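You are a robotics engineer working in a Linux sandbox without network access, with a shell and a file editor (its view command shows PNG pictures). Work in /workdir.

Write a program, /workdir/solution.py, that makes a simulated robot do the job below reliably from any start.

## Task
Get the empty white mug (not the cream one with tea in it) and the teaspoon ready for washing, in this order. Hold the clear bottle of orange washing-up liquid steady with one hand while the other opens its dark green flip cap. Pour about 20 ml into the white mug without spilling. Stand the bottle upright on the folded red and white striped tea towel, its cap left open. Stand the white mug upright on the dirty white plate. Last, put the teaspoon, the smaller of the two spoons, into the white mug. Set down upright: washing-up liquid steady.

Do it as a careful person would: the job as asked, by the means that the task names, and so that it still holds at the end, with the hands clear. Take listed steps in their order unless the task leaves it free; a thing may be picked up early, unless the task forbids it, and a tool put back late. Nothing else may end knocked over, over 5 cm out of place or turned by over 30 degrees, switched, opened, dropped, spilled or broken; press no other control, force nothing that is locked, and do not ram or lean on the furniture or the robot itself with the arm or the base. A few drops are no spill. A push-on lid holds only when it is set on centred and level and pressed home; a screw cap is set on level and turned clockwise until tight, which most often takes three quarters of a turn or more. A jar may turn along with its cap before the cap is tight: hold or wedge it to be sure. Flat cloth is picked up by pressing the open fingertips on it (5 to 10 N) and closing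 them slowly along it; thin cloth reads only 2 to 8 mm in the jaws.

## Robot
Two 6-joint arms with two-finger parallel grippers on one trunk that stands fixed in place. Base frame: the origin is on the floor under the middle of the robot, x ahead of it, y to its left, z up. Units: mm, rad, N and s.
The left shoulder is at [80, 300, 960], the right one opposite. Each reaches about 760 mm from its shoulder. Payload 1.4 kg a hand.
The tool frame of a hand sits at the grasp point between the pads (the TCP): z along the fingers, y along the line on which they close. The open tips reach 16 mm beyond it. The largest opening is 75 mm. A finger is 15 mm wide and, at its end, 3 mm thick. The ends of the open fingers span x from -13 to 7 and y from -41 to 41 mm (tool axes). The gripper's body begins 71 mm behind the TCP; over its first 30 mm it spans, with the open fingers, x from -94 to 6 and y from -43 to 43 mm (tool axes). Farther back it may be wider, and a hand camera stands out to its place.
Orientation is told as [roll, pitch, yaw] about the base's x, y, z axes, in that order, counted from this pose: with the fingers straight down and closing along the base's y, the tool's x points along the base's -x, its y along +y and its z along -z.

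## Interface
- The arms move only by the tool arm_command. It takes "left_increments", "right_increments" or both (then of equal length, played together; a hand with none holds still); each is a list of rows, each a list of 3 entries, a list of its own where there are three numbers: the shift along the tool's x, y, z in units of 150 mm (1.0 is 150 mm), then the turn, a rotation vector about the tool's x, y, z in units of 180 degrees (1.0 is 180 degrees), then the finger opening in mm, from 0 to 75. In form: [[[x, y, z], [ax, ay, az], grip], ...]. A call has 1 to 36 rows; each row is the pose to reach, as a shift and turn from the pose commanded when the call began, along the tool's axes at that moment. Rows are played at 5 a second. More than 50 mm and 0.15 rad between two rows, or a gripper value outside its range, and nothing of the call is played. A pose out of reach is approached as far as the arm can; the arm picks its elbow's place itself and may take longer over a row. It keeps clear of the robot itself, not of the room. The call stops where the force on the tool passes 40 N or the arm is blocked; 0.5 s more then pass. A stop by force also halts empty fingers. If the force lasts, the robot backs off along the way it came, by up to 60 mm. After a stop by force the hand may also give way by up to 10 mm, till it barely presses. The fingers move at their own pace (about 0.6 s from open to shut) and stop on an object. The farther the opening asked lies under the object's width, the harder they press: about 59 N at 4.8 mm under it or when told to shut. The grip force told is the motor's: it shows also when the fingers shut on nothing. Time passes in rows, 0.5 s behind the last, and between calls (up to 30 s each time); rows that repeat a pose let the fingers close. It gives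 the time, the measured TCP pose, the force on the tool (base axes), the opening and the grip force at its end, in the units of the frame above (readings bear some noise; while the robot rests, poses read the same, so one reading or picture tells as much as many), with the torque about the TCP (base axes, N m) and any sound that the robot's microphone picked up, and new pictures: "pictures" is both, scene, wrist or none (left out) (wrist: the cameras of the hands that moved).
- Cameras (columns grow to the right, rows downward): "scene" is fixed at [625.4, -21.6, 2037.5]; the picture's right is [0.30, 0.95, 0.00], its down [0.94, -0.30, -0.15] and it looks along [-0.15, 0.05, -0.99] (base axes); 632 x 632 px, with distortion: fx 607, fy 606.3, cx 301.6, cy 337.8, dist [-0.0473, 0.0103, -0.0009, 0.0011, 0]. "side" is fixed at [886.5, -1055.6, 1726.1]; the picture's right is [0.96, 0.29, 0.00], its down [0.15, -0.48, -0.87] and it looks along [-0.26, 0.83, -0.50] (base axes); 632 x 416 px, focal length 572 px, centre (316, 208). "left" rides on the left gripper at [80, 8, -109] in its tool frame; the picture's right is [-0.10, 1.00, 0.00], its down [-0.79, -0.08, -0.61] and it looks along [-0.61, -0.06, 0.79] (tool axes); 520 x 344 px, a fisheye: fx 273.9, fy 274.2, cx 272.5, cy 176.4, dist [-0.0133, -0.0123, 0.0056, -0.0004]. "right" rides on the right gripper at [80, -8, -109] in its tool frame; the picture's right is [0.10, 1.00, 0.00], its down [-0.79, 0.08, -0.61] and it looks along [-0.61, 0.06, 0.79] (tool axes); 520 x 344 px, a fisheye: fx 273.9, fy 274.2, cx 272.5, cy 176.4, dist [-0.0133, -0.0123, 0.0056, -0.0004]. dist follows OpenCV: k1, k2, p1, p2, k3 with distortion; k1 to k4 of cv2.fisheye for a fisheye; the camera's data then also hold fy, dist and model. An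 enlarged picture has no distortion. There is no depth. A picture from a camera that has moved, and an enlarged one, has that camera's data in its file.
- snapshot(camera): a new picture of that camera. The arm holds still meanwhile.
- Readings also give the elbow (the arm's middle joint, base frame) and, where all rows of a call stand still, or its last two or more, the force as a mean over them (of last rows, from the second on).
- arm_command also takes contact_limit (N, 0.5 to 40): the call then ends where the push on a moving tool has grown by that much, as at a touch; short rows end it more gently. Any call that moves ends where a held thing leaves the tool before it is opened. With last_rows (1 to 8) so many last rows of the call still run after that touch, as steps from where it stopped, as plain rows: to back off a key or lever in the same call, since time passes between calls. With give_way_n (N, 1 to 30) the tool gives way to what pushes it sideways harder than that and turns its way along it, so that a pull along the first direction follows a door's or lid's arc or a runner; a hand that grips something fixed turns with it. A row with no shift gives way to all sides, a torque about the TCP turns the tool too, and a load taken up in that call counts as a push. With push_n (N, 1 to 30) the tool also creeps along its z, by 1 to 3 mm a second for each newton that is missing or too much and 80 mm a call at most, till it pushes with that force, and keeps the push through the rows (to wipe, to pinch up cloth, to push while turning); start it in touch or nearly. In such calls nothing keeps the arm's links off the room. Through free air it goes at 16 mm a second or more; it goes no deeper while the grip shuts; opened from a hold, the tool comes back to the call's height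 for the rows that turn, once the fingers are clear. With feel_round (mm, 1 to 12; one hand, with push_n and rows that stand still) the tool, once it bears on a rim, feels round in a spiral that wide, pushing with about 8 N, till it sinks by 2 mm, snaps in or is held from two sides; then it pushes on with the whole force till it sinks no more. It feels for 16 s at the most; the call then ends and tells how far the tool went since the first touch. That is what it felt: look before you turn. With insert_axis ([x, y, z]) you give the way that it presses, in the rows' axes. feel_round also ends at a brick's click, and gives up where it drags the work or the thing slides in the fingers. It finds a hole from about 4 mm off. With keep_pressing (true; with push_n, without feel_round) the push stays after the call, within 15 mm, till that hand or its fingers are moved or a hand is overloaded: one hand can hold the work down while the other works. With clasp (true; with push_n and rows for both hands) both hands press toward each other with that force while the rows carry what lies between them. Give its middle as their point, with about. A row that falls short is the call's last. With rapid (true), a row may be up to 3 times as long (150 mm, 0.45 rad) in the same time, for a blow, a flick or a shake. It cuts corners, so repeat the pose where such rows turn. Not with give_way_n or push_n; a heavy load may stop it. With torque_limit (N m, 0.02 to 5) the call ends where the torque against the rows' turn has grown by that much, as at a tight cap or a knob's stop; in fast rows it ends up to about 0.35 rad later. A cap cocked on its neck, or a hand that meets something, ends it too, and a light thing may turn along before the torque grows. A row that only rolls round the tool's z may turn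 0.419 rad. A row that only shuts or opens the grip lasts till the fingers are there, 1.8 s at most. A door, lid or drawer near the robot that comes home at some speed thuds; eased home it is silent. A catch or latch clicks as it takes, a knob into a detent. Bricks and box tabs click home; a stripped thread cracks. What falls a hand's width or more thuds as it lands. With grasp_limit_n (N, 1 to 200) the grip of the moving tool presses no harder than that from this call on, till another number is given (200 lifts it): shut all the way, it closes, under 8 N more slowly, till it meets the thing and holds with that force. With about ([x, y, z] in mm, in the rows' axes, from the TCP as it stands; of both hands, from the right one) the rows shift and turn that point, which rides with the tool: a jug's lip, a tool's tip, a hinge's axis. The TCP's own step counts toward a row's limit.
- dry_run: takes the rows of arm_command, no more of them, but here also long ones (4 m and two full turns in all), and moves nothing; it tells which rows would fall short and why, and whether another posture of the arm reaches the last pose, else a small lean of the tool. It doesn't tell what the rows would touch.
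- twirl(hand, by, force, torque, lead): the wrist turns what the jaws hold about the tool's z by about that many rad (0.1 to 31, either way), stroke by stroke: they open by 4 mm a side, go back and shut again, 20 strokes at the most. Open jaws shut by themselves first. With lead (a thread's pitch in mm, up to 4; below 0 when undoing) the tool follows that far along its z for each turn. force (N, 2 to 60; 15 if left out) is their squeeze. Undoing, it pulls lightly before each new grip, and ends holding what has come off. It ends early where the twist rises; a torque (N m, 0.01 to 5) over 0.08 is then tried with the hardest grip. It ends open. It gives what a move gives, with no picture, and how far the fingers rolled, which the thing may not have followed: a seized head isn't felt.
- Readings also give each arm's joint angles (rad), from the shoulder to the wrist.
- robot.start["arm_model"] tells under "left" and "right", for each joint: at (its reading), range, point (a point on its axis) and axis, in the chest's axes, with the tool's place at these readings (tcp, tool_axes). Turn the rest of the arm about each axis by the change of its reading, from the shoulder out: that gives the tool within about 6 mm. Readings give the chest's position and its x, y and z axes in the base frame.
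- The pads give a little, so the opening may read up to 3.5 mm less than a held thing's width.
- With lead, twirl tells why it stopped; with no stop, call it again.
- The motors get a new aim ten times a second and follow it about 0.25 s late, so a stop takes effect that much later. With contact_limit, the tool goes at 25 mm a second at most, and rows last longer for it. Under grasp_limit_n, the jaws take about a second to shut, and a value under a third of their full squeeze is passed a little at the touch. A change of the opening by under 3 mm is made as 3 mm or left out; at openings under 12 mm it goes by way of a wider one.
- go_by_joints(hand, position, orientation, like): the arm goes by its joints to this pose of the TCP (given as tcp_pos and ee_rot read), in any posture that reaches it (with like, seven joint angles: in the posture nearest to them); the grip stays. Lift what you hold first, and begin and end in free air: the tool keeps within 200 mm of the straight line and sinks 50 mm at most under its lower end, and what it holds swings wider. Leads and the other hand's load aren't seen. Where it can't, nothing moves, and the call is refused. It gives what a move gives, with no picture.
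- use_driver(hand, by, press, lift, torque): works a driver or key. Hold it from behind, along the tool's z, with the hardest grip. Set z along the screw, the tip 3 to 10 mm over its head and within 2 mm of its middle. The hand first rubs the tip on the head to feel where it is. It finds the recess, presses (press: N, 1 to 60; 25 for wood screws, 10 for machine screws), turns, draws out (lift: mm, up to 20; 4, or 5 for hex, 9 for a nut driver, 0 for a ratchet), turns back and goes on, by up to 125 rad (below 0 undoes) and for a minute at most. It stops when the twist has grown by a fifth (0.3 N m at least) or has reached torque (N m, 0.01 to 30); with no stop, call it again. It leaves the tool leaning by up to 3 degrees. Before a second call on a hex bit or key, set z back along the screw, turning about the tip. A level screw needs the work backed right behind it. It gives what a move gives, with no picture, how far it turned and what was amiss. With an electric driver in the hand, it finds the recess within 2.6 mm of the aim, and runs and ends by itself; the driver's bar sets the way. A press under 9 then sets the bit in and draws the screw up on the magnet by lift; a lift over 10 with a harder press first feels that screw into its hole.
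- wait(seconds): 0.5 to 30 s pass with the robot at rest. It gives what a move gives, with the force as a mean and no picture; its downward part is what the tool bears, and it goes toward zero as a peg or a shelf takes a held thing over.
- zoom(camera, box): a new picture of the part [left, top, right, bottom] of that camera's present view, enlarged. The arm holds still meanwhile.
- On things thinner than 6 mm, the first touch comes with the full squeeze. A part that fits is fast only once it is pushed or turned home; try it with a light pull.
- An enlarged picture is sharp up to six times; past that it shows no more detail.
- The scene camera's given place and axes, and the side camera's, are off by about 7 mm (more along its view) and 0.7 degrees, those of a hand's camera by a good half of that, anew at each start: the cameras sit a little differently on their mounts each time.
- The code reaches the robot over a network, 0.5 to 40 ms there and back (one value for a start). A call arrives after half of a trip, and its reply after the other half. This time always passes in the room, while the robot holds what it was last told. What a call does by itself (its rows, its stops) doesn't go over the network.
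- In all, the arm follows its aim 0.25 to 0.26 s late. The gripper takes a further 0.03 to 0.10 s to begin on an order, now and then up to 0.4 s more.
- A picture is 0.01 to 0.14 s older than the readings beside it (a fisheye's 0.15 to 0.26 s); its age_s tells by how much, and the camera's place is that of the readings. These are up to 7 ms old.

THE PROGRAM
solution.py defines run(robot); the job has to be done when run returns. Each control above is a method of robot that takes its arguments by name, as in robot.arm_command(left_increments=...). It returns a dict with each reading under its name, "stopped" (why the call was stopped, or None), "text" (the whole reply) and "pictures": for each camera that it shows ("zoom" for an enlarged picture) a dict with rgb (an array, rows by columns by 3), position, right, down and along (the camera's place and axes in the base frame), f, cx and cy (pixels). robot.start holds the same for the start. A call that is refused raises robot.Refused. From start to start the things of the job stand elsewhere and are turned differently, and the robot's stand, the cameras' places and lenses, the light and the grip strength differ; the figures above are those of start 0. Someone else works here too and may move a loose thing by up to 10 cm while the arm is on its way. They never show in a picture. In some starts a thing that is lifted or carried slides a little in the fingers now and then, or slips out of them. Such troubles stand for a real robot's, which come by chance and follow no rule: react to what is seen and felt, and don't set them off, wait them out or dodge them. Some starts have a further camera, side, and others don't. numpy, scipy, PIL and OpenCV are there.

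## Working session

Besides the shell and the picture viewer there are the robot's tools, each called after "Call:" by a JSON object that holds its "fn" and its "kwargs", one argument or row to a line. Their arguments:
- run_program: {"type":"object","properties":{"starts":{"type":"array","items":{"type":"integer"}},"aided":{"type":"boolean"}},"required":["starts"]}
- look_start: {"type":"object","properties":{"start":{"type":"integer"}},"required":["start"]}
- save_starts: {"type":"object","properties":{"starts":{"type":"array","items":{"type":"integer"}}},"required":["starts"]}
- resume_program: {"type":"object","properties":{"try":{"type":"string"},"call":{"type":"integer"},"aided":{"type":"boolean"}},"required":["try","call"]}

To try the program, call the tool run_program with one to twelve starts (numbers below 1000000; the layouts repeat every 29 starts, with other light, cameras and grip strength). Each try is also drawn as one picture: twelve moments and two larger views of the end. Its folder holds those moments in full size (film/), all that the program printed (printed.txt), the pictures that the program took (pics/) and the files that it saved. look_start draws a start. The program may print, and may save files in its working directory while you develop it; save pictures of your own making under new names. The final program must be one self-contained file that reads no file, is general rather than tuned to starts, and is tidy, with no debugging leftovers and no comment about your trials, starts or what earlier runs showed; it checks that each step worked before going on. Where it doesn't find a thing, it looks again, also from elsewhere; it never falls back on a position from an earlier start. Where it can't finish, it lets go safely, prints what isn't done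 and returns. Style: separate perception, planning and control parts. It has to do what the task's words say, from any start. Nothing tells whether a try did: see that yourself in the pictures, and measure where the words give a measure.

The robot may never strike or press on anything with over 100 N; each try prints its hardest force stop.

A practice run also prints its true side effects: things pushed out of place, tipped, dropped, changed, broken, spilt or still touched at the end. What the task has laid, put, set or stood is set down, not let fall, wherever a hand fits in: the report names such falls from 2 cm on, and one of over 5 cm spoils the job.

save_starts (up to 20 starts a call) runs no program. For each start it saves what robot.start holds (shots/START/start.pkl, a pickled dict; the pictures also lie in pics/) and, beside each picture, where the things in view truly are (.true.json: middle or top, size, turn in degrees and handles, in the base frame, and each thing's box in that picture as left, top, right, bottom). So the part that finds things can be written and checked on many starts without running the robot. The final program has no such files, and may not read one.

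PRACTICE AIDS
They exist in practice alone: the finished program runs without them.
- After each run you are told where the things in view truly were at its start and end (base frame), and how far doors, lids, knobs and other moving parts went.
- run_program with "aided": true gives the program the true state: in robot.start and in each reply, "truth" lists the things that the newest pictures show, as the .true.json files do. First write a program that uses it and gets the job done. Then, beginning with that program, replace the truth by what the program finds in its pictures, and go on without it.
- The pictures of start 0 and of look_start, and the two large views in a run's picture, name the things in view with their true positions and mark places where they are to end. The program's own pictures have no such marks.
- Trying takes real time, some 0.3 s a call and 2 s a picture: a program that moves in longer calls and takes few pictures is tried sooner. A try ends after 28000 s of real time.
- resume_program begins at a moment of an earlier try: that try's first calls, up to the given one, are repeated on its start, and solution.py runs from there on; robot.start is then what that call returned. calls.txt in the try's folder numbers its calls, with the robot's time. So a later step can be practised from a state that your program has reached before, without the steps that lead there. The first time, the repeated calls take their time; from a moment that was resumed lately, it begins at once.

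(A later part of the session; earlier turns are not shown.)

```bash
cd /workdir && cat src/40_control.py
```

```text
# ======================================================================================
# Control: moving the soft arms
# ======================================================================================

BRISK, STEADY, GENTLE = 36.0, 22.0, 9.0


class Stopped(Trouble):
    """The robot has ended a move by itself."""


class Link:
    """The line to the robot; it keeps the newest readings."""

    def __init__(self, robot):
        self.robot = robot
        self.readings = dict(robot.start)
        self.arms = [Arm(self, side) for side in ("left", "right")]

    def attempt(self, control, **arguments):
        """The reply to a call, or None if it is refused."""
        try:
            reply = getattr(self.robot, control)(**arguments)
        except self.robot.Refused:
            return None
        self.readings.update(reply)
        return reply

    def call(self, control, **arguments):
        reply = self.attempt(control, **arguments)
        if reply is None:
            raise Trouble(f"{control} was refused")
        return reply


class Arm:
    """Follows joint paths, aiming beyond them by what friction and the load take away."""

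    STIFFNESS = np.array([40.0, 40.0, 40.0, 10.0, 10.0, 10.0])
    FRICTION = np.array([4.0, 9.0, 8.0, 9.0, 6.0, 6.0]) / 1000
    ROCKING = np.outer(np.linspace(2.5, 0, 11) * (-1) ** np.arange(11), FRICTION * [1, 1, -1, 1, 1, 1])
    ROWS_PER_CALL, TURN_PER_MM = 36, 0.0036

    def __init__(self, link, side):
        self.link, self.side = link, side
        self.nominal, self.model = (Kinematics(side, link.readings["chest position"]) for _ in range(2))
        self.aim = self.joints
        self.bias = np.zeros(6)
        self.heading = np.zeros(6)
        self.opening = 75.0
        self.weight, self.weight_centre = 0.0, np.zeros(3)
        self.held, self.grasp, self.width = None, None, None
        self.lifted = self.slipped = False

    @property
    def joints(self):
        return np.delete(np.array(self.link.readings[self.side + "_joint angles"]), 2)

    @property
    def pose(self):
        return self.model.pose(self.joints)

    @property
    def gap(self):
        return self.link.readings[self.side + "_opening"]

    @property
    def laden(self):
        return self.weight > 1

    def sag(self, joints):
        """How far each joint gives under one newton of load."""
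        return -self.model.jacobian(joints, self.weight_centre)[..., 2] / 1000 / self.STIFFNESS

    def follow(self, path, pace=STEADY, weight=None, free=True):
        """Follow a joint path. weight is the load at its end; free says that nothing is touched there."""
        before, self.weight = self.weight, self.weight if weight is None else weight
        path = self._paced(path, pace)
        weights = np.linspace(before, self.weight, len(path) + 1)[1:]
        self._play(path + self._lead(path) - weights[:, None] * self.sag(path))
        if free:
            if not self.laden and abs(path[-1] - self.joints).max() > 0.02:
                self._hop(self.aim)
            self._learn(path[-1] - self.joints)

    def trace(self, poses, pace=STEADY, **options):
        path, slack = self.model.solve(poses)
        if slack.min() < -0.12:
            raise Trouble(f"the {self.side} hand cannot reach along its way")
        self.follow(path, pace, **options)

    def glide(self, pose, pace=STEADY, **options):
        self.trace(straight(self.pose, pose), pace, **options)

    def settle(self, pose, tolerance=2.0):
        """Come to rest within tolerance of a pose in free air. A light hand rocks its joints out of their friction."""
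        for _ in range(3 if self.laden else 5):
            miss = inverse(self.pose) @ pose
            distance = length(place_of(miss))
            if distance < tolerance and length(rotation_vector(miss)) < max(0.02, tolerance / 120):
                return
            if self.laden or distance > 8:
                self.glide(pose, GENTLE)
            else:
                goal, self.heading = self.model.solve(pose)[0], np.zeros(6)
                self._play_rows(goal + self.bias + self.ROCKING)
                self._learn(goal - self.joints)

    def touch_down(self, pose, above, yielding=3.5):
        """Sink toward a pose in steps, from that far above it, till the hand trails by yielding more than it did."""
        self.glide(shift(z=above) @ pose, GENTLE, free=False)
        lags = [place_of(self.pose - pose)[2] - above]
        for height in np.arange(above - 5, -27, -5):
            self.trace(straight(shift(z=height + 5) @ pose, shift(z=height) @ pose), GENTLE, free=False)
            lags.append(place_of(self.pose - pose)[2] - height)
            if lags[-1] > max(min(lags), 0) + yielding:
                break

    def bear_down(self, depth):
        """Give up the load's weight and aim that much lower than the hand is."""
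        self.glide(shift(z=-depth) @ self.pose, GENTLE, weight=0.0, free=False)

    def beat(self, poses):
        """Pass through these poses at five a second."""
        path = self.model.solve(poses)[0]
        self._play_rows(path + self._lead(path) - self.weight * self.sag(path), rapid=True)

    def fingers(self, opening, squeeze=200):
        self.opening = float(opening)
        self._send(np.array([self.aim] * 3), grasp_limit_n=squeeze)

    def take(self, name, grasp):
        self.held, self.grasp, self.width = name, grasp, self.gap
        self.lifted = self.slipped = False

    def release(self, opening):
        self.held, self.weight = None, 0.0
        self.fingers(opening)

    def regain(self):
        """A stop leaves the motors' aim unknown: set it anew, so that the arm stays where it is."""
        self.aim = self.joints
        self._go_by_joints(self.joints + self.bias - self.weight * self.sag(self.joints))

    def _play(self, aims):
        """Rows take the lag of a laden arm for a blockage, so that one goes in hops."""
        if not self.laden:
            return self._play_rows(aims)
        for aim in aims:
            if not self._hop(aim):
                self._play_rows([aim])

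    def _play_rows(self, aims, rapid=False):
        """Send the motors through these joint angles, one row each where a row can step that far."""
        aims = np.vstack([self.aim, aims])
        travel, spin = self._steps(aims)
        parts = np.ceil(np.maximum(travel / 48, spin / 0.145).clip(1e-9) / (3 if rapid else 1)).astype(int)
        rows = np.concatenate([np.linspace(a, b, n + 1)[1:] for a, b, n in zip(aims, aims[1:], parts)])
        for batch in np.array_split(rows, -(-len(rows) // self.ROWS_PER_CALL)):
            self._send(batch, rapid=rapid)

    def _send(self, aims, **options):
        rows = [[(place_of(move) / 150).tolist(), (rotation_vector(move) / np.pi).tolist(), self.opening]
                for move in inverse(self.nominal.pose(self.aim)) @ self.nominal.pose(aims)]
        reply = self.link.call("arm_command", **{self.side + "_increments": rows}, **options)
        self.aim = aims[-1]
        self._check(reply)

    def _hop(self, aim):
        """Set the motors' aim outright, and tell whether the robot allowed it."""
        reply = self._go_by_joints(aim)
        if reply:
            self._check(reply)
        return bool(reply)

    def _go_by_joints(self, aim):
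        pose = self.nominal.pose(aim)
        angles = Rotation.from_matrix(pose[:3, :3] * [-1, 1, -1]).as_euler("xyz")
        reply = self.link.attempt("go_by_joints", hand=self.side, position=place_of(pose).tolist(),
                                  orientation=angles.tolist(), like=np.insert(aim, 2, 0).tolist())
        if reply:
            self.aim = aim
        return reply

    def _check(self, reply):
        slipped = self.held and not self.slipped and self.gap < max(self.width - 6, 1.5)
        if slipped:
            self.slipped = True
        if reply["stopped"]:
            for arm in self.link.arms:
                arm.regain()
        if slipped:
            raise Trouble(f"the {self.held} has slipped")
        if reply["stopped"]:
            raise Stopped(f"the {self.side} arm {reply['stopped']}")

    def _learn(self, miss):
        """Put a miss down to the load as far as it fits, and else to a bias of the joints."""
        if self.laden:
            sag = self.sag(self.joints)
            extra = -0.6 * (sag @ miss) / (sag @ sag)
            self.weight, miss = self.weight + extra, miss + extra * sag
        self.bias += 0.5 * miss

    def _steps(self, path):
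        poses = self.nominal.pose(path)
        moves = inverse(poses[:-1]) @ poses[1:]
        return length(place_of(moves)), length(rotation_vector(moves))

    def _paced(self, path, pace):
        """The path in rows of at most pace mm, eased at both ends, or in somewhat longer hops."""
        travel, spin = self._steps(path)
        along = np.concatenate([[0], np.cumsum(np.maximum(travel, spin / self.TURN_PER_MM) + 1e-6)])
        if self.laden or along[-1] < 6:
            speed = np.ones(int(along[-1] / pace / 1.5) + 1)
        else:
            rows = np.arange(int(along[-1] / pace + 2.5))
            speed = np.minimum(np.minimum(rows, rows[::-1]) + 1, 3)
        marks = np.cumsum(speed) / speed.sum() * along[-1]
        return np.stack([np.interp(marks, along, joint) for joint in path.T], -1)

    def _lead(self, path):
        """The learnt bias, and a lead over friction in the way that each joint last moved."""
        last, leads = self.joints, []
        for joints in path:
            moving = abs(joints - last) > 0.0015
            self.heading = np.where(moving, np.sign(joints - last), self.heading)
            last = np.where(moving, joints, last)
            leads.append(self.bias + self.FRICTION * (1 + self.weight / 5) * self.heading)
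        return np.array(leads)
```

```bash
cd /workdir && cat src/30_planning.py
```

```text
# ======================================================================================
# Planning: which hand takes a thing how, where it goes, and by which way
# ======================================================================================

CLUTTER_HEIGHT, LIFT = 105.0, 32.0
LEAST_ROOM, AMPLE_ROOM = 7.0, 30.0
OPENING = {"bottle": 75.0, "mug": 32.0, "spoon": 27.0}
TIGHT_OPENING = {"bottle": 62.0, "mug": 22.0, "spoon": 17.0}
LID_OPENING, LID_LIFT = 60.0, rad(40)
LID_MOVES = ("poised", "pinch", "lifted", "behind", "swept", "withdrawn")
TIP_CORNER = shift(7.0, 0.0, 16.0)
# The height that a hand aims at to look at a thing, and its pitch then.
VIEWS = {"bottle": (135, rad(25)), "mug": (MUG_HEIGHT, rad(58)), "plate": (PLATE_RIM, rad(62)), "spoon": (5, rad(65))}

# Things as obstacles: upright prisms round a line, as (from, to, hollow radius, thickness, bottom, top).
PRISMS = {
    "bottle": [((-19, 0), (19, 0), 0, 23, 0, 182), ((0, 0), (0, 0), 0, 18, 182, 223)],
    "open lid": [((0, 14), (0, 30), 0, 13, 210, 236)],
    "mug": [((0, 0), (0, 0), 37.7, 2, 0, MUG_HEIGHT), ((40, 0), (70, 0), 0, 8, 0, 87)],
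    "plate": [((0, 0), (0, 0), 85, 15, 0, PLATE_RIM), ((0, 0), (0, 0), 0, 75, 0, PLATE_WELL)],
    "towel": [((0, 0), (0, 0), 0, 90, 0, TOWEL_HEIGHT)] + [((-68, y), (68, -y), 0, 17, 0, TOWEL_HEIGHT)
                                                          for y in (-68, 68)],
    "spoon": [((-62, 0), (58, 0), 0, 12, 0, 14)],
}

# Whatever moves is a set of balls (x, y, z, radius).
BALLS = {
    "bottle": np.array([(x, 0, z, 23) for x in (-19, 19) for z in (20, 55, 90, 125, 160)]
                       + [(0, 0, 200, 18), (0, 27, 222, 14)]),
    "mug": np.array([(*point, 15) for z in (14, 48, 81) for point in ring(25, z, 6)]
                    + [(60, 0, 35, 18), (60, 0, 68, 18)]),
    "spoon": np.array([(-66, 0, 3, 4), (-40, 0, 5, 4), (-15, 0, 9, 4), (10, 0, 12, 4), (44, 0, 12, 13), (64, 0, 10, 6)]),
}
FINGER = np.array([(x, radius, z, radius) for z, radius, xs in
                   ((14, 2, (5, -3)), (0, 3, (4, -14)), (-20, 5.5, (1.5, -15, -30)), (-38, 8, (-1, -25, -48)),
                    (-57, 11, (-4, -30, -56, -83))) for x in xs])
HAND = np.array([(x, y, -81, 10) for x in (-4, -30, -57, -84) for y in (-33, 0, 33)]
                + [(-44, 0, -118, 31), (-44, 0, -166, 42), (-80, 0, -101, 19),
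                   (30, 0, -112, 8), (55, 0, -117, 8), (88, 8, -121, 17), (88, -8, -121, 17)])
LINKS = {1: np.array([(0, 0, z, 44) for z in (150, 205, 264)]),
         2: np.array([(0, 0, z, 42) for z in (55, 110, 160, 205)]),
         3: np.array([(0, 0, 0, 48)]),
         4: np.array([(-40, 0, 0, 38)])}
MAST = np.array([(-30, 0, z, 45) for z in range(950, 1600, 50)], float)


def placed(pose, balls):
    centres = transform(pose, balls[:, :3])
    return np.concatenate([centres, np.broadcast_to(balls[:, 3:], centres.shape[:-1] + (1,))], -1)


def arm_balls(model, joints, opening, load=None):
    """The arm, fingers first, with a load of (name, grasp)."""
    frames = model.frames(joints)
    finger = FINGER + [0, opening / 2, 0, 0]
    parts = [placed(frames[-1], np.vstack([finger, finger * [1, -1, 1, 1], HAND]))]
    parts += [placed(frames[index], balls) for index, balls in LINKS.items()]
    if load is not None:
        parts.append(placed(frames[-1] @ inverse(load[1]), BALLS[load[0]]))
    return np.concatenate(parts, -2)


def prism_distance(sideways, height, bottom, top):
    upward = np.maximum(height - top, bottom - height)
    return np.hypot(np.maximum(sideways, 0), np.maximum(upward, 0)) + np.minimum(np.maximum(sideways, upward), 0)


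def ball_distance(balls, others):
    """The least gap between two sets of balls."""
    a, b = balls[..., :3], others[..., :3]
    squares = (a * a).sum(-1)[..., None] + (b * b).sum(-1)[..., None, :] - 2 * a @ np.swapaxes(b, -1, -2)
    return (np.sqrt(abs(squares)) - balls[..., 3:] - others[..., None, :, 3]).min((-1, -2))


def grasps_of(name):
    """The ways to hold a thing, as tool poses in its frame, and what each costs."""
    if name == "bottle":
        ways = [(turn("z", end) @ shift(-4, 0, height) @ pointing(skew, rad(pitch)),
                 (height - 134) / 80 + pitch / 30 + 2 * abs(skew))
                for end, (height, pitch), skew in
                product((0, np.pi), ((134, 0), (144, 0), (144, 6)), rad([0, -10, 10]))]
        ways += [(turn("z", yaw) @ shift(13 - pitch / 6, 0, COLLAR_FOOT + 5.5) @ pointing(0, rad(pitch))
                  @ inverse(TIP_CORNER), 0.6 + pitch / 100)
                 for yaw, pitch in product(rad(np.arange(0, 360, 15)), (0, 20, 40))]
    elif name == "mug":
        ways = [(turn("z", angle) @ shift(MUG_BORE + 1, side * (62 - pitch) / 3, MUG_HEIGHT - 12 - pitch / 4)
                 @ pointing(side * np.pi / 2, rad(pitch)) @ inverse(TIP_CORNER), (60 - pitch) / 50)
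                for angle, side, pitch in product(rad(np.arange(60, 301, 20)), (-1, 1), (30, 40, 50, 60))]
    else:
        pitches = (45, 55, 64, 72, 80, 88)
        by_handle = [(along, 0, pitch, abs(pitch - 82) / 40 + 0.8 * (along < -40))
                     for along, pitch in product((-56, -36, -26), pitches)]
        by_neck = [(4, lean, pitch, abs(pitch - 80) / 100 + (lean / 20) ** 2)
                   for lean, pitch in product((0, -9, 9, -17, 17, -25, 25), pitches)]
        ways = [(shift(along, -lean / 8) @ turn("x", rad(lean)) @ pointing(yaw, rad(pitch)) @ inverse(TIP_CORNER), cost)
                for (along, lean, pitch, cost), yaw in product(by_handle + by_neck, (0, np.pi))]
    return np.array([way[0] for way in ways]), np.array([way[1] for way in ways])


def by_collar(grasp):
    return place_of(grasp)[..., 2] > COLLAR_FOOT


def poised(name, hand):
    """Where the hand waits before it closes in on a thing, and where it withdraws to."""
    back, up = {"bottle": (48, 0), "mug": (0, 48), "spoon": (0, 35), "spoon in mug": (40, 25)}[name]
    return shift(z=up) @ hand @ shift(z=-back)


def lid_moves(bottle, yaw):
    """The hand poses of LID_MOVES, from the yaw given in the bottle's frame: the lid is pinched and
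    lifted, and then swept over with one finger."""
    aim = pointing(yaw, rad(6))
    reach = 9 + 5 * np.maximum(-np.sin(yaw), 0)
    pinch = shift(reach * np.cos(yaw), reach * np.sin(yaw) - 1.6, COLLAR_TOP + 2.5) @ aim @ inverse(TIP_CORNER)
    finger = shift(-7, np.sign(np.cos(yaw)) * LID_OPENING / 2, -5)
    behind, swept = (shift(0, y, COLLAR_TOP + 14) @ aim @ finger for y in (-22, 40 - 12 * abs(np.sin(yaw))))
    moves = [pinch @ shift(z=-42), pinch, hinged(LID_LIFT) @ pinch, behind, swept,
             shift(z=22) @ swept @ shift(z=-35)]
    return bottle[..., None, :, :] @ np.stack(moves, -3)


def pouring(spot, tilt):
    """The bottle's poses at these tilts, beside a mug at spot; it tips toward the spot's -y."""
    marks = rad([0, 20, 45, 60, 72, 85, 110])
    aside = np.interp(tilt, marks, [135, 95, 48, 26, 20, 20, 21])
    height = np.interp(tilt, marks, [COLLAR_TOP + LIFT + 5, 242, 200, 162, 134, 124, 121])
    return spot[..., None, :, :] @ shift(0, aside, height) @ turn("x", tilt) @ shift(z=-COLLAR_TOP)


def spoon_in_mug(mug, toward, lean, spin, height):
    """The spoon's poses over the mug and in it, its tip that high over the floor and leaning toward a yaw."""
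    hanging = turn("y", np.pi / 2 - lean) @ turn("x", spin) @ shift(-SPOON_LENGTH / 2, 0, -10)
    tips = np.stack([shift(0 * lean, 0, MUG_HEIGHT + 22), shift(36 * np.tan(lean), 0, MUG_FLOOR + height)], -3)
    return (shift(*place_of(mug)) @ turn("z", toward))[..., None, :, :] @ tips @ hanging[..., None, :, :]


@dataclass
class Choice:
    """A way to do something and its merit; -inf where there is none."""
    merit: float = -np.inf
    plan: object = None

    def __bool__(self):
        return bool(self.merit > -np.inf)


def best_of(merits, plans):
    if not len(merits):
        return Choice()
    best = int(np.argmax(merits))
    return Choice(merits[best], plans[best])


class Planner:
    """unrest shakes up the choice of grasps, so that one that has failed is not tried over and over."""

    def __init__(self, scene, arms):
        self.scene, self.arms, self.unrest = scene, arms, 0.0
        self.random = np.random.default_rng(0)

    def other(self, arm):
        return next(other for other in self.arms if other is not arm)

    # --- Room and reach

    def room(self, balls, without=None, floor=0.0):
        """The least gap between balls and the scene without one thing. floor is added to their gaps to the worktop."""
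        height = balls[..., 2] - WORKTOP
        gaps = [height + floor, prism_distance(look_up(self.scene.clutter, cells(balls)), height, -500, CLUTTER_HEIGHT)]
        for name, pose in self.scene.poses.items():
            if name == without:
                continue
            local = transform(inverse(pose), balls[..., :3])
            parts = PRISMS[name] + (PRISMS["open lid"] if name == "bottle" and self.scene.lid_angle > 0 else [])
            for start, end, hollow, thickness, bottom, top in parts:
                line, point = np.subtract(end, start), local[..., :2] - start
                nearest = (point @ line / (line @ line + 1e-9)).clip(0, 1)[..., None] * line
                sideways = abs(length(point - nearest) - hollow) - thickness
                gaps.append(prism_distance(sideways, local[..., 2], bottom or -500, top))
        return (np.min(gaps, 0) - balls[..., 3]).min(-1)

    def rate(self, arm, poses, opening, name, load=None, beside=None, least_slack=0.04, touching=False, tight=False):
        """The merit of each run of hand poses [n, k, 4, 4] at a thing, by its room and its slack to the joints'
        limits. The fingers may be touching the worktop, and where it is tight they may graze other things."""
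        joints, slack = arm.model.solve(poses)
        merits, slack = np.full(len(poses), -np.inf), slack.min(-1) - least_slack
        for batch in np.array_split(np.flatnonzero(slack > 0), 1 + (slack > 0).sum() // 200):
            if not len(batch):
                continue
            balls = arm_balls(arm.model, joints[batch], opening, load)
            fingers = np.arange(balls.shape[-2]) < 2 * len(FINGER)
            balls[..., 3] -= tight * (4 + 6 * fingers)
            room = self.room(balls, name, touching * AMPLE_ROOM * fingers)
            if beside is not None:
                room = np.minimum(room, ball_distance(balls, beside[batch, None]))
            room = room.min(-1)
            merit = np.sqrt(room.clip(0, AMPLE_ROOM) / AMPLE_ROOM) * 2 + np.sqrt(slack[batch].clip(0, 0.3) / 0.3)
            merits[batch] = np.where(room > LEAST_ROOM, merit, -np.inf)
        return merits

    def rate_hold(self, arm, name, hands, tight=False, **options):
        """The merit of taking or leaving a standing thing with these hand poses."""
        poses = np.stack([hands, poised(name, hands), shift(z=LIFT) @ hands], 1)
        opening = (TIGHT_OPENING if tight else OPENING)[name]
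        return self.rate(arm, poses, opening, name, touching=name == "spoon", tight=tight, **options)

    def finger_opening(self, arm, name, grasp):
        """How far the fingers open to take a thing."""
        roomy = self.rate_hold(arm, name, self.scene.poses[name] @ grasp[None])[0] > -np.inf
        return (OPENING if roomy else TIGHT_OPENING)[name]

    def free_spots(self, name, count, arms):
        """Poses within these arms' range in which a thing can stand on bare worktop that has been seen."""
        random = np.random.default_rng(0)
        places = GRID[::3, ::3][self.scene.bare[::3, ::3] > 15]
        places = places[np.all([length(places - arm.model.origin[:2]) < 730 for arm in arms], 0)]
        if not len(places):
            return np.zeros((0, 4, 4))
        spots = standing(*random.choice(places, count).T, random.uniform(-np.pi, np.pi, count))
        footprint = placed(spots, BALLS[name] * [1, 1, 0, 1])
        on_top = (look_up(self.scene.bare, cells(footprint)) - footprint[..., 3]).min(-1)
        return spots[(on_top > 18) & (self.room(footprint, name, floor=500) > 20)]

    def travel(self, name, spots):
        """The cost of moving a thing to each spot."""
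        here = self.scene.poses[name]
        return length(place_of(spots) - place_of(here)) / 600 + abs(wrap(yaw_of(spots) - yaw_of(here))) / 8

    # --- Tasks: each tells how well an arm can do it with a given grasp

    def opening(self, arm, grasp):
        """Where the bottle is to stand while the other hand opens it, and that hand's yaw in the bottle's frame."""
        if by_collar(grasp):
            return Choice()
        stations = np.concatenate([self.scene.poses["bottle"][None], self.free_spots("bottle", 5000, self.arms)])
        holding = self.rate_hold(arm, "bottle", stations @ grasp) - self.travel("bottle", stations)
        holding[0] += 0.3
        stations, holding = stations[holding > -np.inf], holding[holding > -np.inf]
        skews = rad(np.arange(-40, 41, 10))
        station, skew = (index.ravel() for index in np.indices((len(stations), len(skews))))
        yaws = (np.pi if grasp[0, 2] > 0 else 0) + skews[skew]
        holder = arm_balls(arm.model, arm.model.solve(stations @ grasp)[0], BOTTLE_THICKNESS)
        merits = self.rate(self.other(arm), lid_moves(stations[station], yaws), LID_OPENING, "bottle",
                           beside=holder[station])
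        merits = (merits + holding[station]) / 2 - skews[skew] ** 2
        return best_of(merits, list(zip(stations[station], yaws)))

    def pour(self, arm, grasp):
        """How the frame of pouring() is to be turned about the mug."""
        if by_collar(grasp):
            return Choice()
        spots = self.scene.poses["mug"] @ turn("z", rad(np.arange(0, 360, 6)))
        hands = pouring(spots, rad([0, 20, 45, 60, 72, 85, 106])) @ grasp
        merits = self.rate(arm, hands, BOTTLE_THICKNESS, "bottle", load=("bottle", grasp))
        return best_of(merits - self.travel("bottle", hands[:, 0] @ inverse(grasp)) / 2, spots)

    def standing_on(self, name, support):
        return lambda arm, grasp: self.stand(arm, grasp, name, support)

    def stand(self, arm, grasp, name, support):
        """Where the bottle is to stand on the towel, or the mug on the plate."""
        centre = self.scene.poses[support]
        shorts = np.arange(0, 43, 3) if support == "towel" else np.array([0, 8])
        short, yaw = (grid.ravel() for grid in np.meshgrid(shorts, rad(np.arange(0, 360, 4))))
        inward = arm.model.origin[:2] - place_of(centre)[:2]
        spots = standing(*(place_of(centre)[:2] + short[:, None] * inward / length(inward)).T, yaw,
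                         WORKTOP + SUPPORT_HEIGHT[support])
        merits = self.rate_hold(arm, name, spots @ grasp, least_slack=0.0 if support == "towel" else 0.04)
        return best_of(merits - short / 40 - (short / 28) ** 4 - self.travel(name, spots) / 2, spots)

    def insert(self, arm, grasp):
        """How the spoon goes into the mug: the arguments of spoon_in_mug()."""
        leanings = [(0, 0)] + list(product(rad(np.arange(0, 360, 45)), rad([10, 20])))
        ways = np.array([(*leaning, spin, height) for leaning, spin, height in
                         product(leanings, rad(np.arange(0, 360, 15)), (1.0, 12.0))])
        over, inside = np.moveaxis(spoon_in_mug(self.scene.poses["mug"], *ways.T) @ grasp, 1, 0)
        poses = np.stack([over, inside, poised("spoon in mug", inside)], 1)
        return best_of(self.rate(arm, poses, OPENING["spoon"], "spoon") - 3 * ways[:, 1] ** 2 - ways[:, 3] / 30, ways)

    # --- Choosing hand and grasp

    def next_hold(self, name, task, then=None):
        """How to take a thing for a task, and if possible for the task then as well: (arm, grasp, None), or
        (arm, grasp, spot) where it is first to be put down at spot and taken anew."""
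        def worth(arm, grasp):
            merit = task(arm, grasp).merit
            return merit - 1.5 * (then is not None and merit > -np.inf and then(arm, grasp).merit < 0.3)

        def ranked(holds):
            return sorted((hold for hold in holds if hold[2] > -np.inf), key=lambda hold: -hold[2])

        def new_holds(tight):
            hands = self.scene.poses[name] @ grasps
            return ranked((arm, grasp, merit) for arm in self.arms
                          for grasp, merit in zip(grasps, self.rate_hold(arm, name, hands, tight) - costs))

        grasps, costs = grasps_of(name)
        usable = ~by_collar(grasps) | (self.scene.lid_angle == 0)
        grasps, costs = grasps[usable], costs[usable] + self.random.uniform(0, self.unrest, usable.sum())
        takes = [(arm, arm.grasp, 0.0) for arm in self.arms if arm.held == name] or new_holds(False) or new_holds(True)
        if not takes:
            raise Trouble(f"no hand can take the {name} where it is")
        worths = [worth(arm, grasp) for arm, grasp, _ in takes]
        best = np.argmax(np.add(worths, [merit for _, _, merit in takes]))
        if worths[best] < 1.0:
            uses = ranked((arm, grasp, worth(arm, grasp) - cost) for arm in self.arms
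                          for grasp, cost in zip(grasps, costs))
            uses = [use for use in uses if use[2] > worths[best] + 0.6]
            relay = self.relay(name, takes[:30], uses[:16], 1500) or self.relay(name, takes, uses[:60], 6000)
            if relay:
                return relay.plan
        if worths[best] == -np.inf:
            raise Trouble(f"no hold on the {name} would serve")
        return *takes[best][:2], None

    def relay(self, name, takes, uses, count):
        """The best spot to put a thing with one of the holds takes, so that one of the holds uses can be had."""
        best = Choice()
        for pair in product(self.arms, repeat=2):
            spots = self.free_spots(name, count, pair)
            first, second = ([hold for hold in holds if hold[0] is arm] for holds, arm in zip((takes, uses), pair))
            if first and second and len(spots):
                leaving, retaking = (np.array([self.rate_hold(arm, name, spots @ grasp, least_slack=0.08) + merit
                                               for arm, grasp, merit in holds]) for holds in (first, second))
                choice = best_of(leaving.max(0) + retaking.max(0) - self.travel(name, spots),
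                                 [(*first[take][:2], spot) for take, spot in zip(leaving.argmax(0), spots)])
                best = max(best, choice, key=lambda entry: entry.merit)
        return best

    def rest(self, arm):
        """Where the held thing can be put down."""
        spots = self.free_spots(arm.held, 6000, [arm])
        choice = best_of(self.rate_hold(arm, arm.held, spots @ arm.grasp) - 2 * self.travel(arm.held, spots), spots)
        if not choice:
            raise Trouble(f"there is no place to put the {arm.held} down")
        return choice.plan

    @staticmethod
    def retreat(arm):
        """Where an empty hand goes to come away from what it was at: up if it points down, else back."""
        steps = [(50, 0), (35, 0), (35, 25), (15, 45)] if arm.pose[2, 2] < -0.35 else [(12, 50), (0, 45), (25, 25)]
        poses = [shift(z=up) @ arm.pose @ shift(z=-back) for up, back in steps]
        return next((pose for pose in poses if arm.model.solve(straight(arm.pose, pose))[1].min() > -0.08), arm.pose)

    def viewpoint(self, arm, name, then):
        """Joint angles from which the hand's camera sees a thing from a safe distance, near the hand pose then."""
        height, best_pitch = VIEWS[name]
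        yaw, pitch, distance = np.array(list(product(rad(np.arange(-180, 180, 10)), rad(np.arange(-20, 21, 10)),
                                                     (110, 150, 200, 260, 330)))).T
        hands = shift(*transform(self.scene.poses[name], height * UP)) @ pointing(yaw, best_pitch + pitch)
        joints, slack = arm.model.solve(hands @ shift(z=-distance))
        joints, costs = joints[slack > 0.05], (4 * abs(pitch) + distance / 150)[slack > 0.05]
        if not len(joints):
            return Choice()
        costs += length(joints - arm.model.solve(then)[0]) - self.clearance(arm, joints).clip(max=55) / 10
        return best_of(-costs, joints)

    # --- Ways

    def clearance(self, arm, joints):
        """The gap between the arm, with what it holds, and everything else."""
        other = self.other(arm)
        balls = arm_balls(arm.model, joints, arm.gap, (arm.held, arm.grasp) if arm.held else None)
        robot = np.vstack([arm_balls(other.model, other.joints, other.gap), MAST])
        return np.minimum(self.room(balls, arm.held), ball_distance(balls, robot))

    def free_way(self, arm, goal):
        """A joint path through free air."""
        start = arm.joints
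        between = start + self.random.uniform(0, 1, (120, 1)) * (goal - start)
        raised = arm.model.solve(shift(*self.random.uniform((-120, -60, 20), (20, 60, 200), (120, 3)).T)
                                 @ arm.model.pose(between))[0]
        vias = np.vstack([raised, between + self.random.normal(0, 0.35, (120, 6)), [PARKED]])
        vias = vias[((vias > arm.model.LIMITS[0] + 0.1) & (vias < arm.model.LIMITS[1] - 0.1)).all(-1)]
        return self._way(arm, start, goal, vias, (500, 450, 350, 220, 170, 110), 45,
                         lambda joints: (joints, np.ones(len(joints))))

    def carrying_way(self, arm, start, goal):
        """A joint path that takes the held thing, upright and low, from one raised pose to another."""
        ahead = np.arctan2(arm.grasp[1, 2], arm.grasp[0, 2])
        start, goal = (np.array([*place_of(pose), wrap(yaw_of(pose) + ahead)]) for pose in (start, goal))
        vias = start + self.random.uniform(0, 1, (300, 1)) * (goal - start)
        vias += self.random.normal(0, 1, (300, 4)) * (90, 90, 0, 0.5)
        vias[:, 2] += self.random.choice([0, 0, 15, 25], 300)
        vias = np.vstack([[end + [0, 0, rise, 0] for end in (start, goal) for rise in (25, 95, 130)], vias])

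        def solve(states):
            return arm.model.solve(standing(*states[:, :2].T, states[:, 3] - ahead, states[:, 2]) @ arm.grasp)
        return self._way(arm, start, goal, vias, (1, 1, 3, 150), 24, solve)

    def _way(self, arm, start, goal, vias, weights, wanted, solve):
        """The shortest chain of straight legs that keeps the wanted gap, or less where the ends have less."""
        def gaps(states):
            joints, slack = solve(states)
            return np.where(slack > -0.03, self.clearance(arm, joints), -np.inf)

        def leg(a, b):
            return np.linspace(a, b, 2 + int(length((b - a) * weights) / 12))

        ends, via_gaps = gaps(np.array([start, goal])), gaps(vias)
        for gap, growth, count in ((wanted, 0.25, 50), (wanted * 0.6, 0.08, 80), (LEAST_ROOM, 0.0, 200)):
            def blocked(states):
                near_ends = (ends - 3 + growth * length((states[:, None] - [start, goal]) * weights)).min(-1)
                return gaps(states) < np.minimum(gap, near_ends)

            nodes = np.vstack([start, goal, vias[via_gaps > gap][:count]])
            costs, clear = length((nodes[:, None] - nodes) * weights) + 30, set()
            while True:
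                before = dijkstra(costs, indices=1, return_predecessors=True)[1]
                chain = [0]
                while before[chain[-1]] >= 0:
                    chain.append(before[chain[-1]])
                legs = list(zip(chain, chain[1:]))
                if not legs:
                    break
                if clear.issuperset(legs):
                    return solve(np.vstack([leg(nodes[a], nodes[b]) for a, b in legs]))[0]
                for a, b in set(legs) - clear:
                    if blocked(leg(nodes[a], nodes[b])).any():
                        costs[a, b] = costs[b, a] = 0
                    else:
                        clear.add((a, b))
        raise Trouble(f"the {arm.side} arm finds no clear way")
```

```bash
cd /workdir && cat src/10_head.py; cat dev/harness.py; cat dev/tr.sh; cat mk.sh
```

```text
"""Get the white mug and the teaspoon ready for washing.

The file has five parts: geometry, perception, planning, control and the job itself.
Lengths are in mm, angles in rad and forces in N. A pose is a 4x4 matrix in the base frame as the
scene camera measures it; each arm's model is shifted into that frame by what its hand camera sees.
"""
from contextlib import suppress
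from dataclasses import dataclass, field, replace
from functools import cached_property
from itertools import product

import cv2
import numpy as np
from scipy import ndimage
from scipy.sparse.csgraph import dijkstra
from scipy.spatial.transform import Rotation

# ======================================================================================
# Geometry: the things, poses and the arms' kinematics
# ======================================================================================

rad = np.radians
UP = np.array([0.0, 0.0, 1.0])
WORKTOP = 900.0

# A thing's frame has its origin where it stands. Its x runs along the bottle's wide side (the
# cap's tab is toward -y, the hinge toward +y), toward the mug's handle or toward the spoon's bowl.
BOTTLE_SECTIONS = ((41.4, 22.4, 4.0), (41.4, 22.4, 162.5), (37.0, 20.3, 178.0))
BOTTLE_THICKNESS = 44.6
FLANGE_RADIUS, COLLAR_RADIUS, COLLAR_FOOT, COLLAR_TOP = 18.2, 15.3, 194.5, 213.5
LID_RADIUS, LID_TOP, HINGE_OFFSET, SPOUT_RADIUS = 12.5, 222.2, 14.0, 3.7
TAB_REACH, TAB_HALF_WIDTH = 15.8, 6.3
MUG_RADIUS, MUG_BORE, MUG_HEIGHT, MUG_FLOOR = 39.4, 36.1, 95.0, 6.0
PLATE_RADIUS, PLATE_RIM, PLATE_WELL = 100.0, 19.0, 6.0
TOWEL_SIDE, TOWEL_HEIGHT = 160.0, 16.0
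SPOON_LENGTH, LARGER_SPOON_LENGTH = 140.0, 189.0
SUPPORT_HEIGHT = {"towel": TOWEL_HEIGHT, "plate": PLATE_WELL}
PARKED = np.array([0.0, -0.7, 1.9, 0.75, np.pi / 2, 0.0])


class Trouble(Exception):
    """A step did not go as planned."""


def shift(x=0.0, y=0.0, z=0.0):
    """Translations; the arguments broadcast."""
    x, y, z = np.broadcast_arrays(x, y, z)
    pose = np.zeros(x.shape + (4, 4)) + np.eye(4)
    pose[..., 0, 3], pose[..., 1, 3], pose[..., 2, 3] = x, y, z
    return pose


def turn(axis, angle):
    """Rotations about the axis "x", "y" or "z"."""
    i, j = {"x": (1, 2), "y": (2, 0), "z": (0, 1)}[axis]
    pose = np.zeros(np.shape(angle) + (4, 4)) + np.eye(4)
    pose[..., i, i] = pose[..., j, j] = np.cos(angle)
    pose[..., j, i], pose[..., i, j] = np.sin(angle), -np.sin(angle)
    return pose


def standing(x, y, yaw=0.0, z=WORKTOP):
    return shift(x, y, z) @ turn("z", yaw)


def pointing(yaw, pitch):
    """Orientation of a hand whose fingers point toward yaw and downward by pitch."""
    return turn("z", yaw) @ turn("y", np.pi / 2 + np.asarray(pitch))


def inverse(pose):
    return np.linalg.inv(pose)


def place_of(pose):
    return pose[..., :3, 3]


def yaw_of(pose):
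    return np.arctan2(pose[..., 1, 0], pose[..., 0, 0])


def transform(pose, points):
    """Points of a pose's frame in the outer frame."""
    points = np.asarray(points, float)
    if points.ndim == 1:
        return pose[..., :3, :3] @ points + pose[..., :3, 3]
    return points @ np.swapaxes(pose[..., :3, :3], -1, -2) + pose[..., None, :3, 3]


def wrap(angle):
    return (angle + np.pi) % (2 * np.pi) - np.pi


def length(vectors):
    return np.linalg.norm(vectors, axis=-1)


def rotation_vector(pose):
    return Rotation.from_matrix(pose[..., :3, :3]).as_rotvec()


def nudged(pose, centre, twists):
    """A pose after a shift and a turn about a centre, both in the outer frame's axes: [..., 6]."""
    moves = shift(*np.moveaxis(centre + twists[..., :3], -1, 0))
    moves[..., :3, :3] = Rotation.from_rotvec(twists[..., 3:]).as_matrix()
    return moves @ shift(*-centre) @ pose


def straight(start, end):
    """Closely spaced poses on the straight way from one pose to another."""
    spin = rotation_vector(inverse(start) @ end)
    step = place_of(end) - place_of(start)
    share = np.linspace(0, 1, 2 + int(max(length(step) / 8, length(spin) / 0.05)))[:, None]
    poses = shift(*(place_of(start) + share * step).T)
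    poses[:, :3, :3] = start[:3, :3] @ Rotation.from_rotvec(share * spin).as_matrix()
    return poses


def through(*poses):
    return np.concatenate([straight(a, b) for a, b in zip(poses, poses[1:])])


class Kinematics:
    """One arm: a swivel, three parallel bends, a sideways tilt of the wrist and a roll."""

    LIMITS = np.array([[-2.583, -1.536, 0.035, -1.536, 0.035, -2.059],
                       [3.019, 2.059, 3.054, 1.536, 3.107, 2.059]])
    SHOULDER, UPPER_ARM, FOREARM, FOREARM_KINK, WRIST = 20.0, 264.0, 252.24, 0.2402, 73.9
    TOOL = shift(43.8, 0.0, 166.4)
    LEAST_ELBOW_BEND, MOST_WRIST_TILT = 0.22, rad(76)

    def __init__(self, side, chest):
        self.side = side
        self.sign = -1 if side == "left" else 1
        self.mount = np.asarray(chest, float) + [60.0, -300.0 * self.sign, 0.0]
        self.offset, self.zero = np.zeros(3), np.zeros(6)

    @property
    def origin(self):
        return self.mount + self.offset

    def frames(self, joints):
        """The frame behind each joint, and last the tool's."""
        swivel, shoulder, elbow, bend, tilt, roll = np.moveaxis(joints + self.zero, -1, 0)
        links = [turn("z", self.sign * swivel),
                 shift(self.SHOULDER) @ turn("y", shoulder),
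                 shift(z=self.UPPER_ARM) @ turn("y", elbow - self.FOREARM_KINK),
                 shift(z=self.FOREARM) @ turn("y", bend + self.FOREARM_KINK),
                 shift(z=self.WRIST) @ turn("x", self.sign * (tilt - np.pi / 2)),
                 turn("z", self.sign * roll),
                 self.TOOL]
        frames = [shift(*self.origin)]
        for link in links:
            frames.append(frames[-1] @ link)
        return frames[1:]

    def pose(self, joints):
        return self.frames(joints)[-1]

    def solve(self, pose):
        """Joint angles for tool poses, and their slack to the nearest limit (below 0: out of reach)."""
        wrist = place_of(pose @ inverse(self.TOOL)) - self.origin
        swivel = np.arctan2(wrist[..., 1], wrist[..., 0])
        local = turn("z", -swivel) @ pose
        tilt = -np.arcsin(np.clip(local[..., 1, 2], -1, 1))
        roll = np.arctan2(local[..., 1, 0], local[..., 1, 1])
        slope = np.arctan2(local[..., 0, 2], local[..., 2, 2]) % (2 * np.pi)
        out = length(wrist[..., :2]) - self.SHOULDER - self.WRIST * np.sin(slope)
        rise = wrist[..., 2] - self.WRIST * np.cos(slope)
        upper, fore = self.UPPER_ARM, self.FOREARM
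        elbow = np.arccos(np.clip((out ** 2 + rise ** 2 - upper ** 2 - fore ** 2) / (2 * upper * fore), -1, 1))
        shoulder = np.arctan2(out, rise) - np.arctan2(fore * np.sin(elbow), upper + fore * np.cos(elbow))
        joints = np.stack([self.sign * swivel, shoulder, elbow + self.FOREARM_KINK,
                           slope - shoulder - elbow - self.FOREARM_KINK,
                           np.pi / 2 + self.sign * tilt, self.sign * roll], -1) - self.zero
        slack = np.minimum(joints - self.LIMITS[0], self.LIMITS[1] - joints).min(-1)
        return joints, np.minimum.reduce([slack, elbow - self.LEAST_ELBOW_BEND, self.MOST_WRIST_TILT - abs(tilt)])

    def jacobian(self, joints, point):
        """How a point that rides with the tool moves and turns with each joint: [..., joint, 6]."""
        frames = self.frames(joints)
        point = transform(frames[-1], point)
        signs = [self.sign, 1, 1, 1, self.sign, self.sign]
        axes = [sign * frame[..., :3, column] for frame, column, sign in zip(frames, (2, 1, 1, 1, 0, 2), signs)]
        return np.stack([np.concatenate([np.cross(axis, point - place_of(frame)), axis], -1)
                         for frame, axis in zip(frames, axes)], -2)



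# ---- harness
import pickle,time,traceback
np.set_printoptions(precision=1,suppress=True,linewidth=200)
LOUD=0; LOG=[]; TRUTH={}
def truth_of(reply):
    for t in reply.get('truth') or []:
        k={'washing-up liquid bottle':'bottle','folded tea towel':'towel','side plate':'plate','teaspoon':'spoon','flip lid':'lid'}.get(t['name'],t['name'])
        if k=='mug' and ('tea' in str(t) or t.get('_skip')): continue
        if k=='mug':
            if any(u is not t and u['name']=='mug' and reply['truth'].index(u)<reply['truth'].index(t) for u in reply['truth']): continue
            if 'mug' in TRUTH and length(np.subtract(t['centre'],TRUTH['mug']['centre']))>250 and length(np.subtract(t['centre'],TRUTH['plate']['centre']))>120: continue
        TRUTH[k]=t
_call=Link.attempt
def call(self,control,**kw):
    t=self.readings['t']; r=_call(self,control,**kw); call.n+=1; call.t=self.readings['t']
    if r is None: say('REFUSED',control,kw.get('hand'),np.array(kw.get('position',[])))
    else: truth_of(r)
    return r
call.n=0; call.t=0; Link.attempt=call
TR=open('trace.txt','w')
def traced(name):
    old=getattr(Arm,name)
    def send(self,moves,**o):
        aj=moves[-1] if name=='_send' else moves; aim=self.nominal.pose(aj); import sys; f=sys._getframe(1); names=[]
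        while f and len(names)<8: names.append(f.f_code.co_name); f=f.f_back
        try: return old(self,moves,**o)
        finally:
            R=self.link.readings; p=self.nominal.pose(self.joints)
            print(call.n,'%.1f'%call.t,self.side[0],len(moves) if name=='_send' else 'H','<'.join(n for n in names if n not in('new','_play','_play_rows','_hop','follow','trace','lift_','sv','send')),'at',place_of(p),hd(p),'lag',place_of(aim-p),np.degrees(aj-self.joints),'q',np.degrees(self.joints).astype(int),'w %.1f'%self.weight,'b',np.degrees(self.bias),'F',np.array(R[self.side+'_force']),'gap',self.gap,R['stopped'] or '',T(self.held) if self.held else '',file=TR,flush=True)
    setattr(Arm,name,send)
traced('_send'); traced('_go_by_joints')
SAID=open('said.txt','w')
def say(*a):
    print('[%d %.0fs]'%(call.n,call.t),*a,file=SAID,flush=True)
    if a[0] in ('TROUBLE','NOTSEEN','BEAT rows'): print('[%d]'%call.n,*a)
_fit=View.fit
def fit(self,outline,pose,*a,**k):
    s=_fit(self,outline,pose,*a,**k); fit.last=dict(picture=self.picture,camera=self.camera,outline=outline,pose=pose,args=a,found=s.pose,score=s.score,twist=s.twist); return s
View.fit=fit
_sight=Eyes.sight
def sight(self,arm,name,*a,**k):
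    before=arm.pose
    try: return _sight(self,arm,name,*a,**k)
    finally:
        L=dict(fit.last,name=name,side=arm.side,call=call.n,hand=before,lid=self.scene.lid_angle); LOG.append(L); t=L['twist']
        if L['score']<.4 or learn.chi>12 or LOUD: say('sight',arm.side,name,'%.2f'%L['score'],t[:3],np.degrees(t[3:]),'sd',np.sqrt(L['args'][0].diagonal()[:3]),'chi %.0f'%learn.chi)
Eyes.sight=sight
def dump(): pickle.dump(LOG,open('log.pkl','wb'))
_learn=Calibration.learn
def learn(self,model,joints,s,*a,**k):
    S=self.doubt(model,joints,s.centre); learn.chi=s.twist@np.linalg.solve(np.eye(6)+s.information@S,s.information)@s.twist
    return _learn(self,model,joints,s,*a,**k)
learn.chi=-1; Calibration.learn=learn
def T(name):
    t=TRUTH.get(name,{}); return '%s@%s y%s t%s'%(name,np.array(t.get('centre',[])).astype(int),t.get('yaw'),t.get('tilt'))
def desc(p): return '(%d,%d,%d,%d)'%(*place_of(p),np.degrees(yaw_of(p)))
def hd(p): return 'y%d p%d'%(np.degrees(np.arctan2(p[1,2],p[0,2])),np.degrees(np.arcsin(-p[2,2])))
def wrapm(cls,name,after):
    old=getattr(cls,name)
    def new(self,*a,**k):
        r=old(self,*a,**k); after(self,r,*a,**k); return r
    setattr(cls,name,new)
_T=Trouble.__init__
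def ti(self,*a): _T(self,*a); say('TROUBLE',*a)
Trouble.__init__=ti
wrapm(Job,'grip',lambda j,r,arm,name,g:say('gripped',arm.side,name,'NECK'*bool(by_collar(g)),hd(arm.pose),'gap',arm.gap,'miss',place_of(inverse(j.scene.poses[name]@g)@arm.pose)))
wrapm(Job,'set_down',lambda j,r,arm,spot,*a:say('set',arm.held,desc(spot),'miss',place_of(arm.pose@inverse(arm.grasp))-place_of(spot)))
LASTN={}
def noted(e,r,name,s):
    o=LASTN.get(name); LASTN[name]=s.pose
    if r and o is not None and length(place_of(o-s.pose))<4 and s.lid in (None,0): return
    if r and o is not None and length(place_of(o-s.pose))<4 and LASTN.get('lid')==s.lid: return
    if s.lid is not None: LASTN['lid']=s.lid
    say('note' if r else 'NOTSEEN',name,desc(s.pose),'%.2f'%s.score,'' if s.lid is None else 'lid %d'%np.degrees(s.lid),T(name).split('@')[1] if name in('bottle','mug','spoon') else '')
wrapm(Eyes,'note',noted)
_mf=mug_floor
def mug_floor(view,mug):
    fl=_mf(view,mug); rim=transform(mug, ring(MUG_RADIUS - 1.6, MUG_HEIGHT)); t=np.percentile(warmth(view.colours(fl)),95) - np.median(warmth(view.colours(rim)))
    if abs(t-LASTN.get('tint',9))>.08: say('tint %.2f n%d'%(t,len(fl)))
    LASTN['tint']=t; return fl
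def mm(e,r):
    if 'mouth' in LASTN: c=r-LASTN['mouth']; say('mouth change %.3f'%np.mean(abs(c-np.median(c,0)).max(-1)>.3))
    LASTN['mouth']=r
wrapm(Eyes,'mug_mouth',mm)
_cf=Eyes.confirm
def cf(self,name,balls):
    pic=self.picture; keep=[]
    self.picture=lambda c:(keep.append(pic(c)),keep[-1])[1]
    try: _cf(self,name,balls)
    finally:
        del self.picture; view,pose=View(keep[0]),self.scene.poses[name]; o=outline_of(name,view,pose); o=o[unhidden(view,transform(pose,o[:,0]),balls)]
        say('confirm',name,len(o),*(['%.2f/%.2f'%(view.agreement(o,pose,1.5),self.overview.agreement(o,pose,1.5))] if len(o) else []))
Eyes.confirm=cf
_lift=Job.lift
def lift(self,arm):
    was=arm.lifted; _lift(self,arm)
    if not was: say('lifted',arm.held,'w %.1f'%arm.weight,'z',(arm.pose@inverse(arm.grasp))[2,3].round(),'gap',arm.gap)
Job.lift=lift
_wp=Eyes.watch_pouring
def wp(self,arm):
    try: _wp(self,arm)
    finally: L=dict(fit.last,name='pour',call=call.n); LOG.append(L); say('watch %.2f'%L['score'],L['twist'][:3],np.degrees(L['twist'][3:]))
Eyes.watch_pouring=wp
wrapm(Arm,'fingers',lambda a,r,o,*x,**k:o==0 and __import__('sys')._getframe(2).f_code.co_name=='pinch_lid' and say('pinch',a.gap))
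wrapm(Eyes,'look_at_lid',lambda e,r:say('lid %d'%np.degrees(e.scene.lid_angle)))
_sv=Job.survey
def sv(self,*a,**k):
    r=_sv(self,*a,**k)
    if not hasattr(self,'dumped') and 'plate' in TRUTH:
        self.dumped=1; sc=self.scene; pickle.dump((dict(sc.poses),sc.clutter,sc.bare,np.r_[place_of(sc.poses['plate'])[:2]-TRUTH['plate']['centre'][:2],0]),open('scene.pkl','wb'))
    return r
Job.survey=sv
def run(robot):
    truth_of(robot.start); t0=time.process_time()
    try: j=Job(robot); j.run()
    except SystemExit: pass
    finally: dump(); say('cpu %.0f'%(time.process_time()-t0))
#!/bin/bash
awk -v a=$2 -v b=$3 '$1>=a && $1<=b' /workdir/runs/$1/trace.txt | sed -E 's/<(pour|stand|run|hold|open_cap|put_spoon_in|<lambda>)[a-z_<>]*//; s/ q \[[^]]*\]//; s/ b \[[^]]*\]//; s/ +/ /g' | cut -c1-${4:-200}
#!/bin/bash
# mk.sh [dev files...]: builds solution.py
cd /workdir; cat src/10_head.py src/20_perception.py src/30_planning.py src/40_control.py src/50_job.py > solution.py
for f in "$@"; do cat dev/$f.py >> solution.py; done; python3 -c "import ast;ast.parse(open('solution.py').read())"
```

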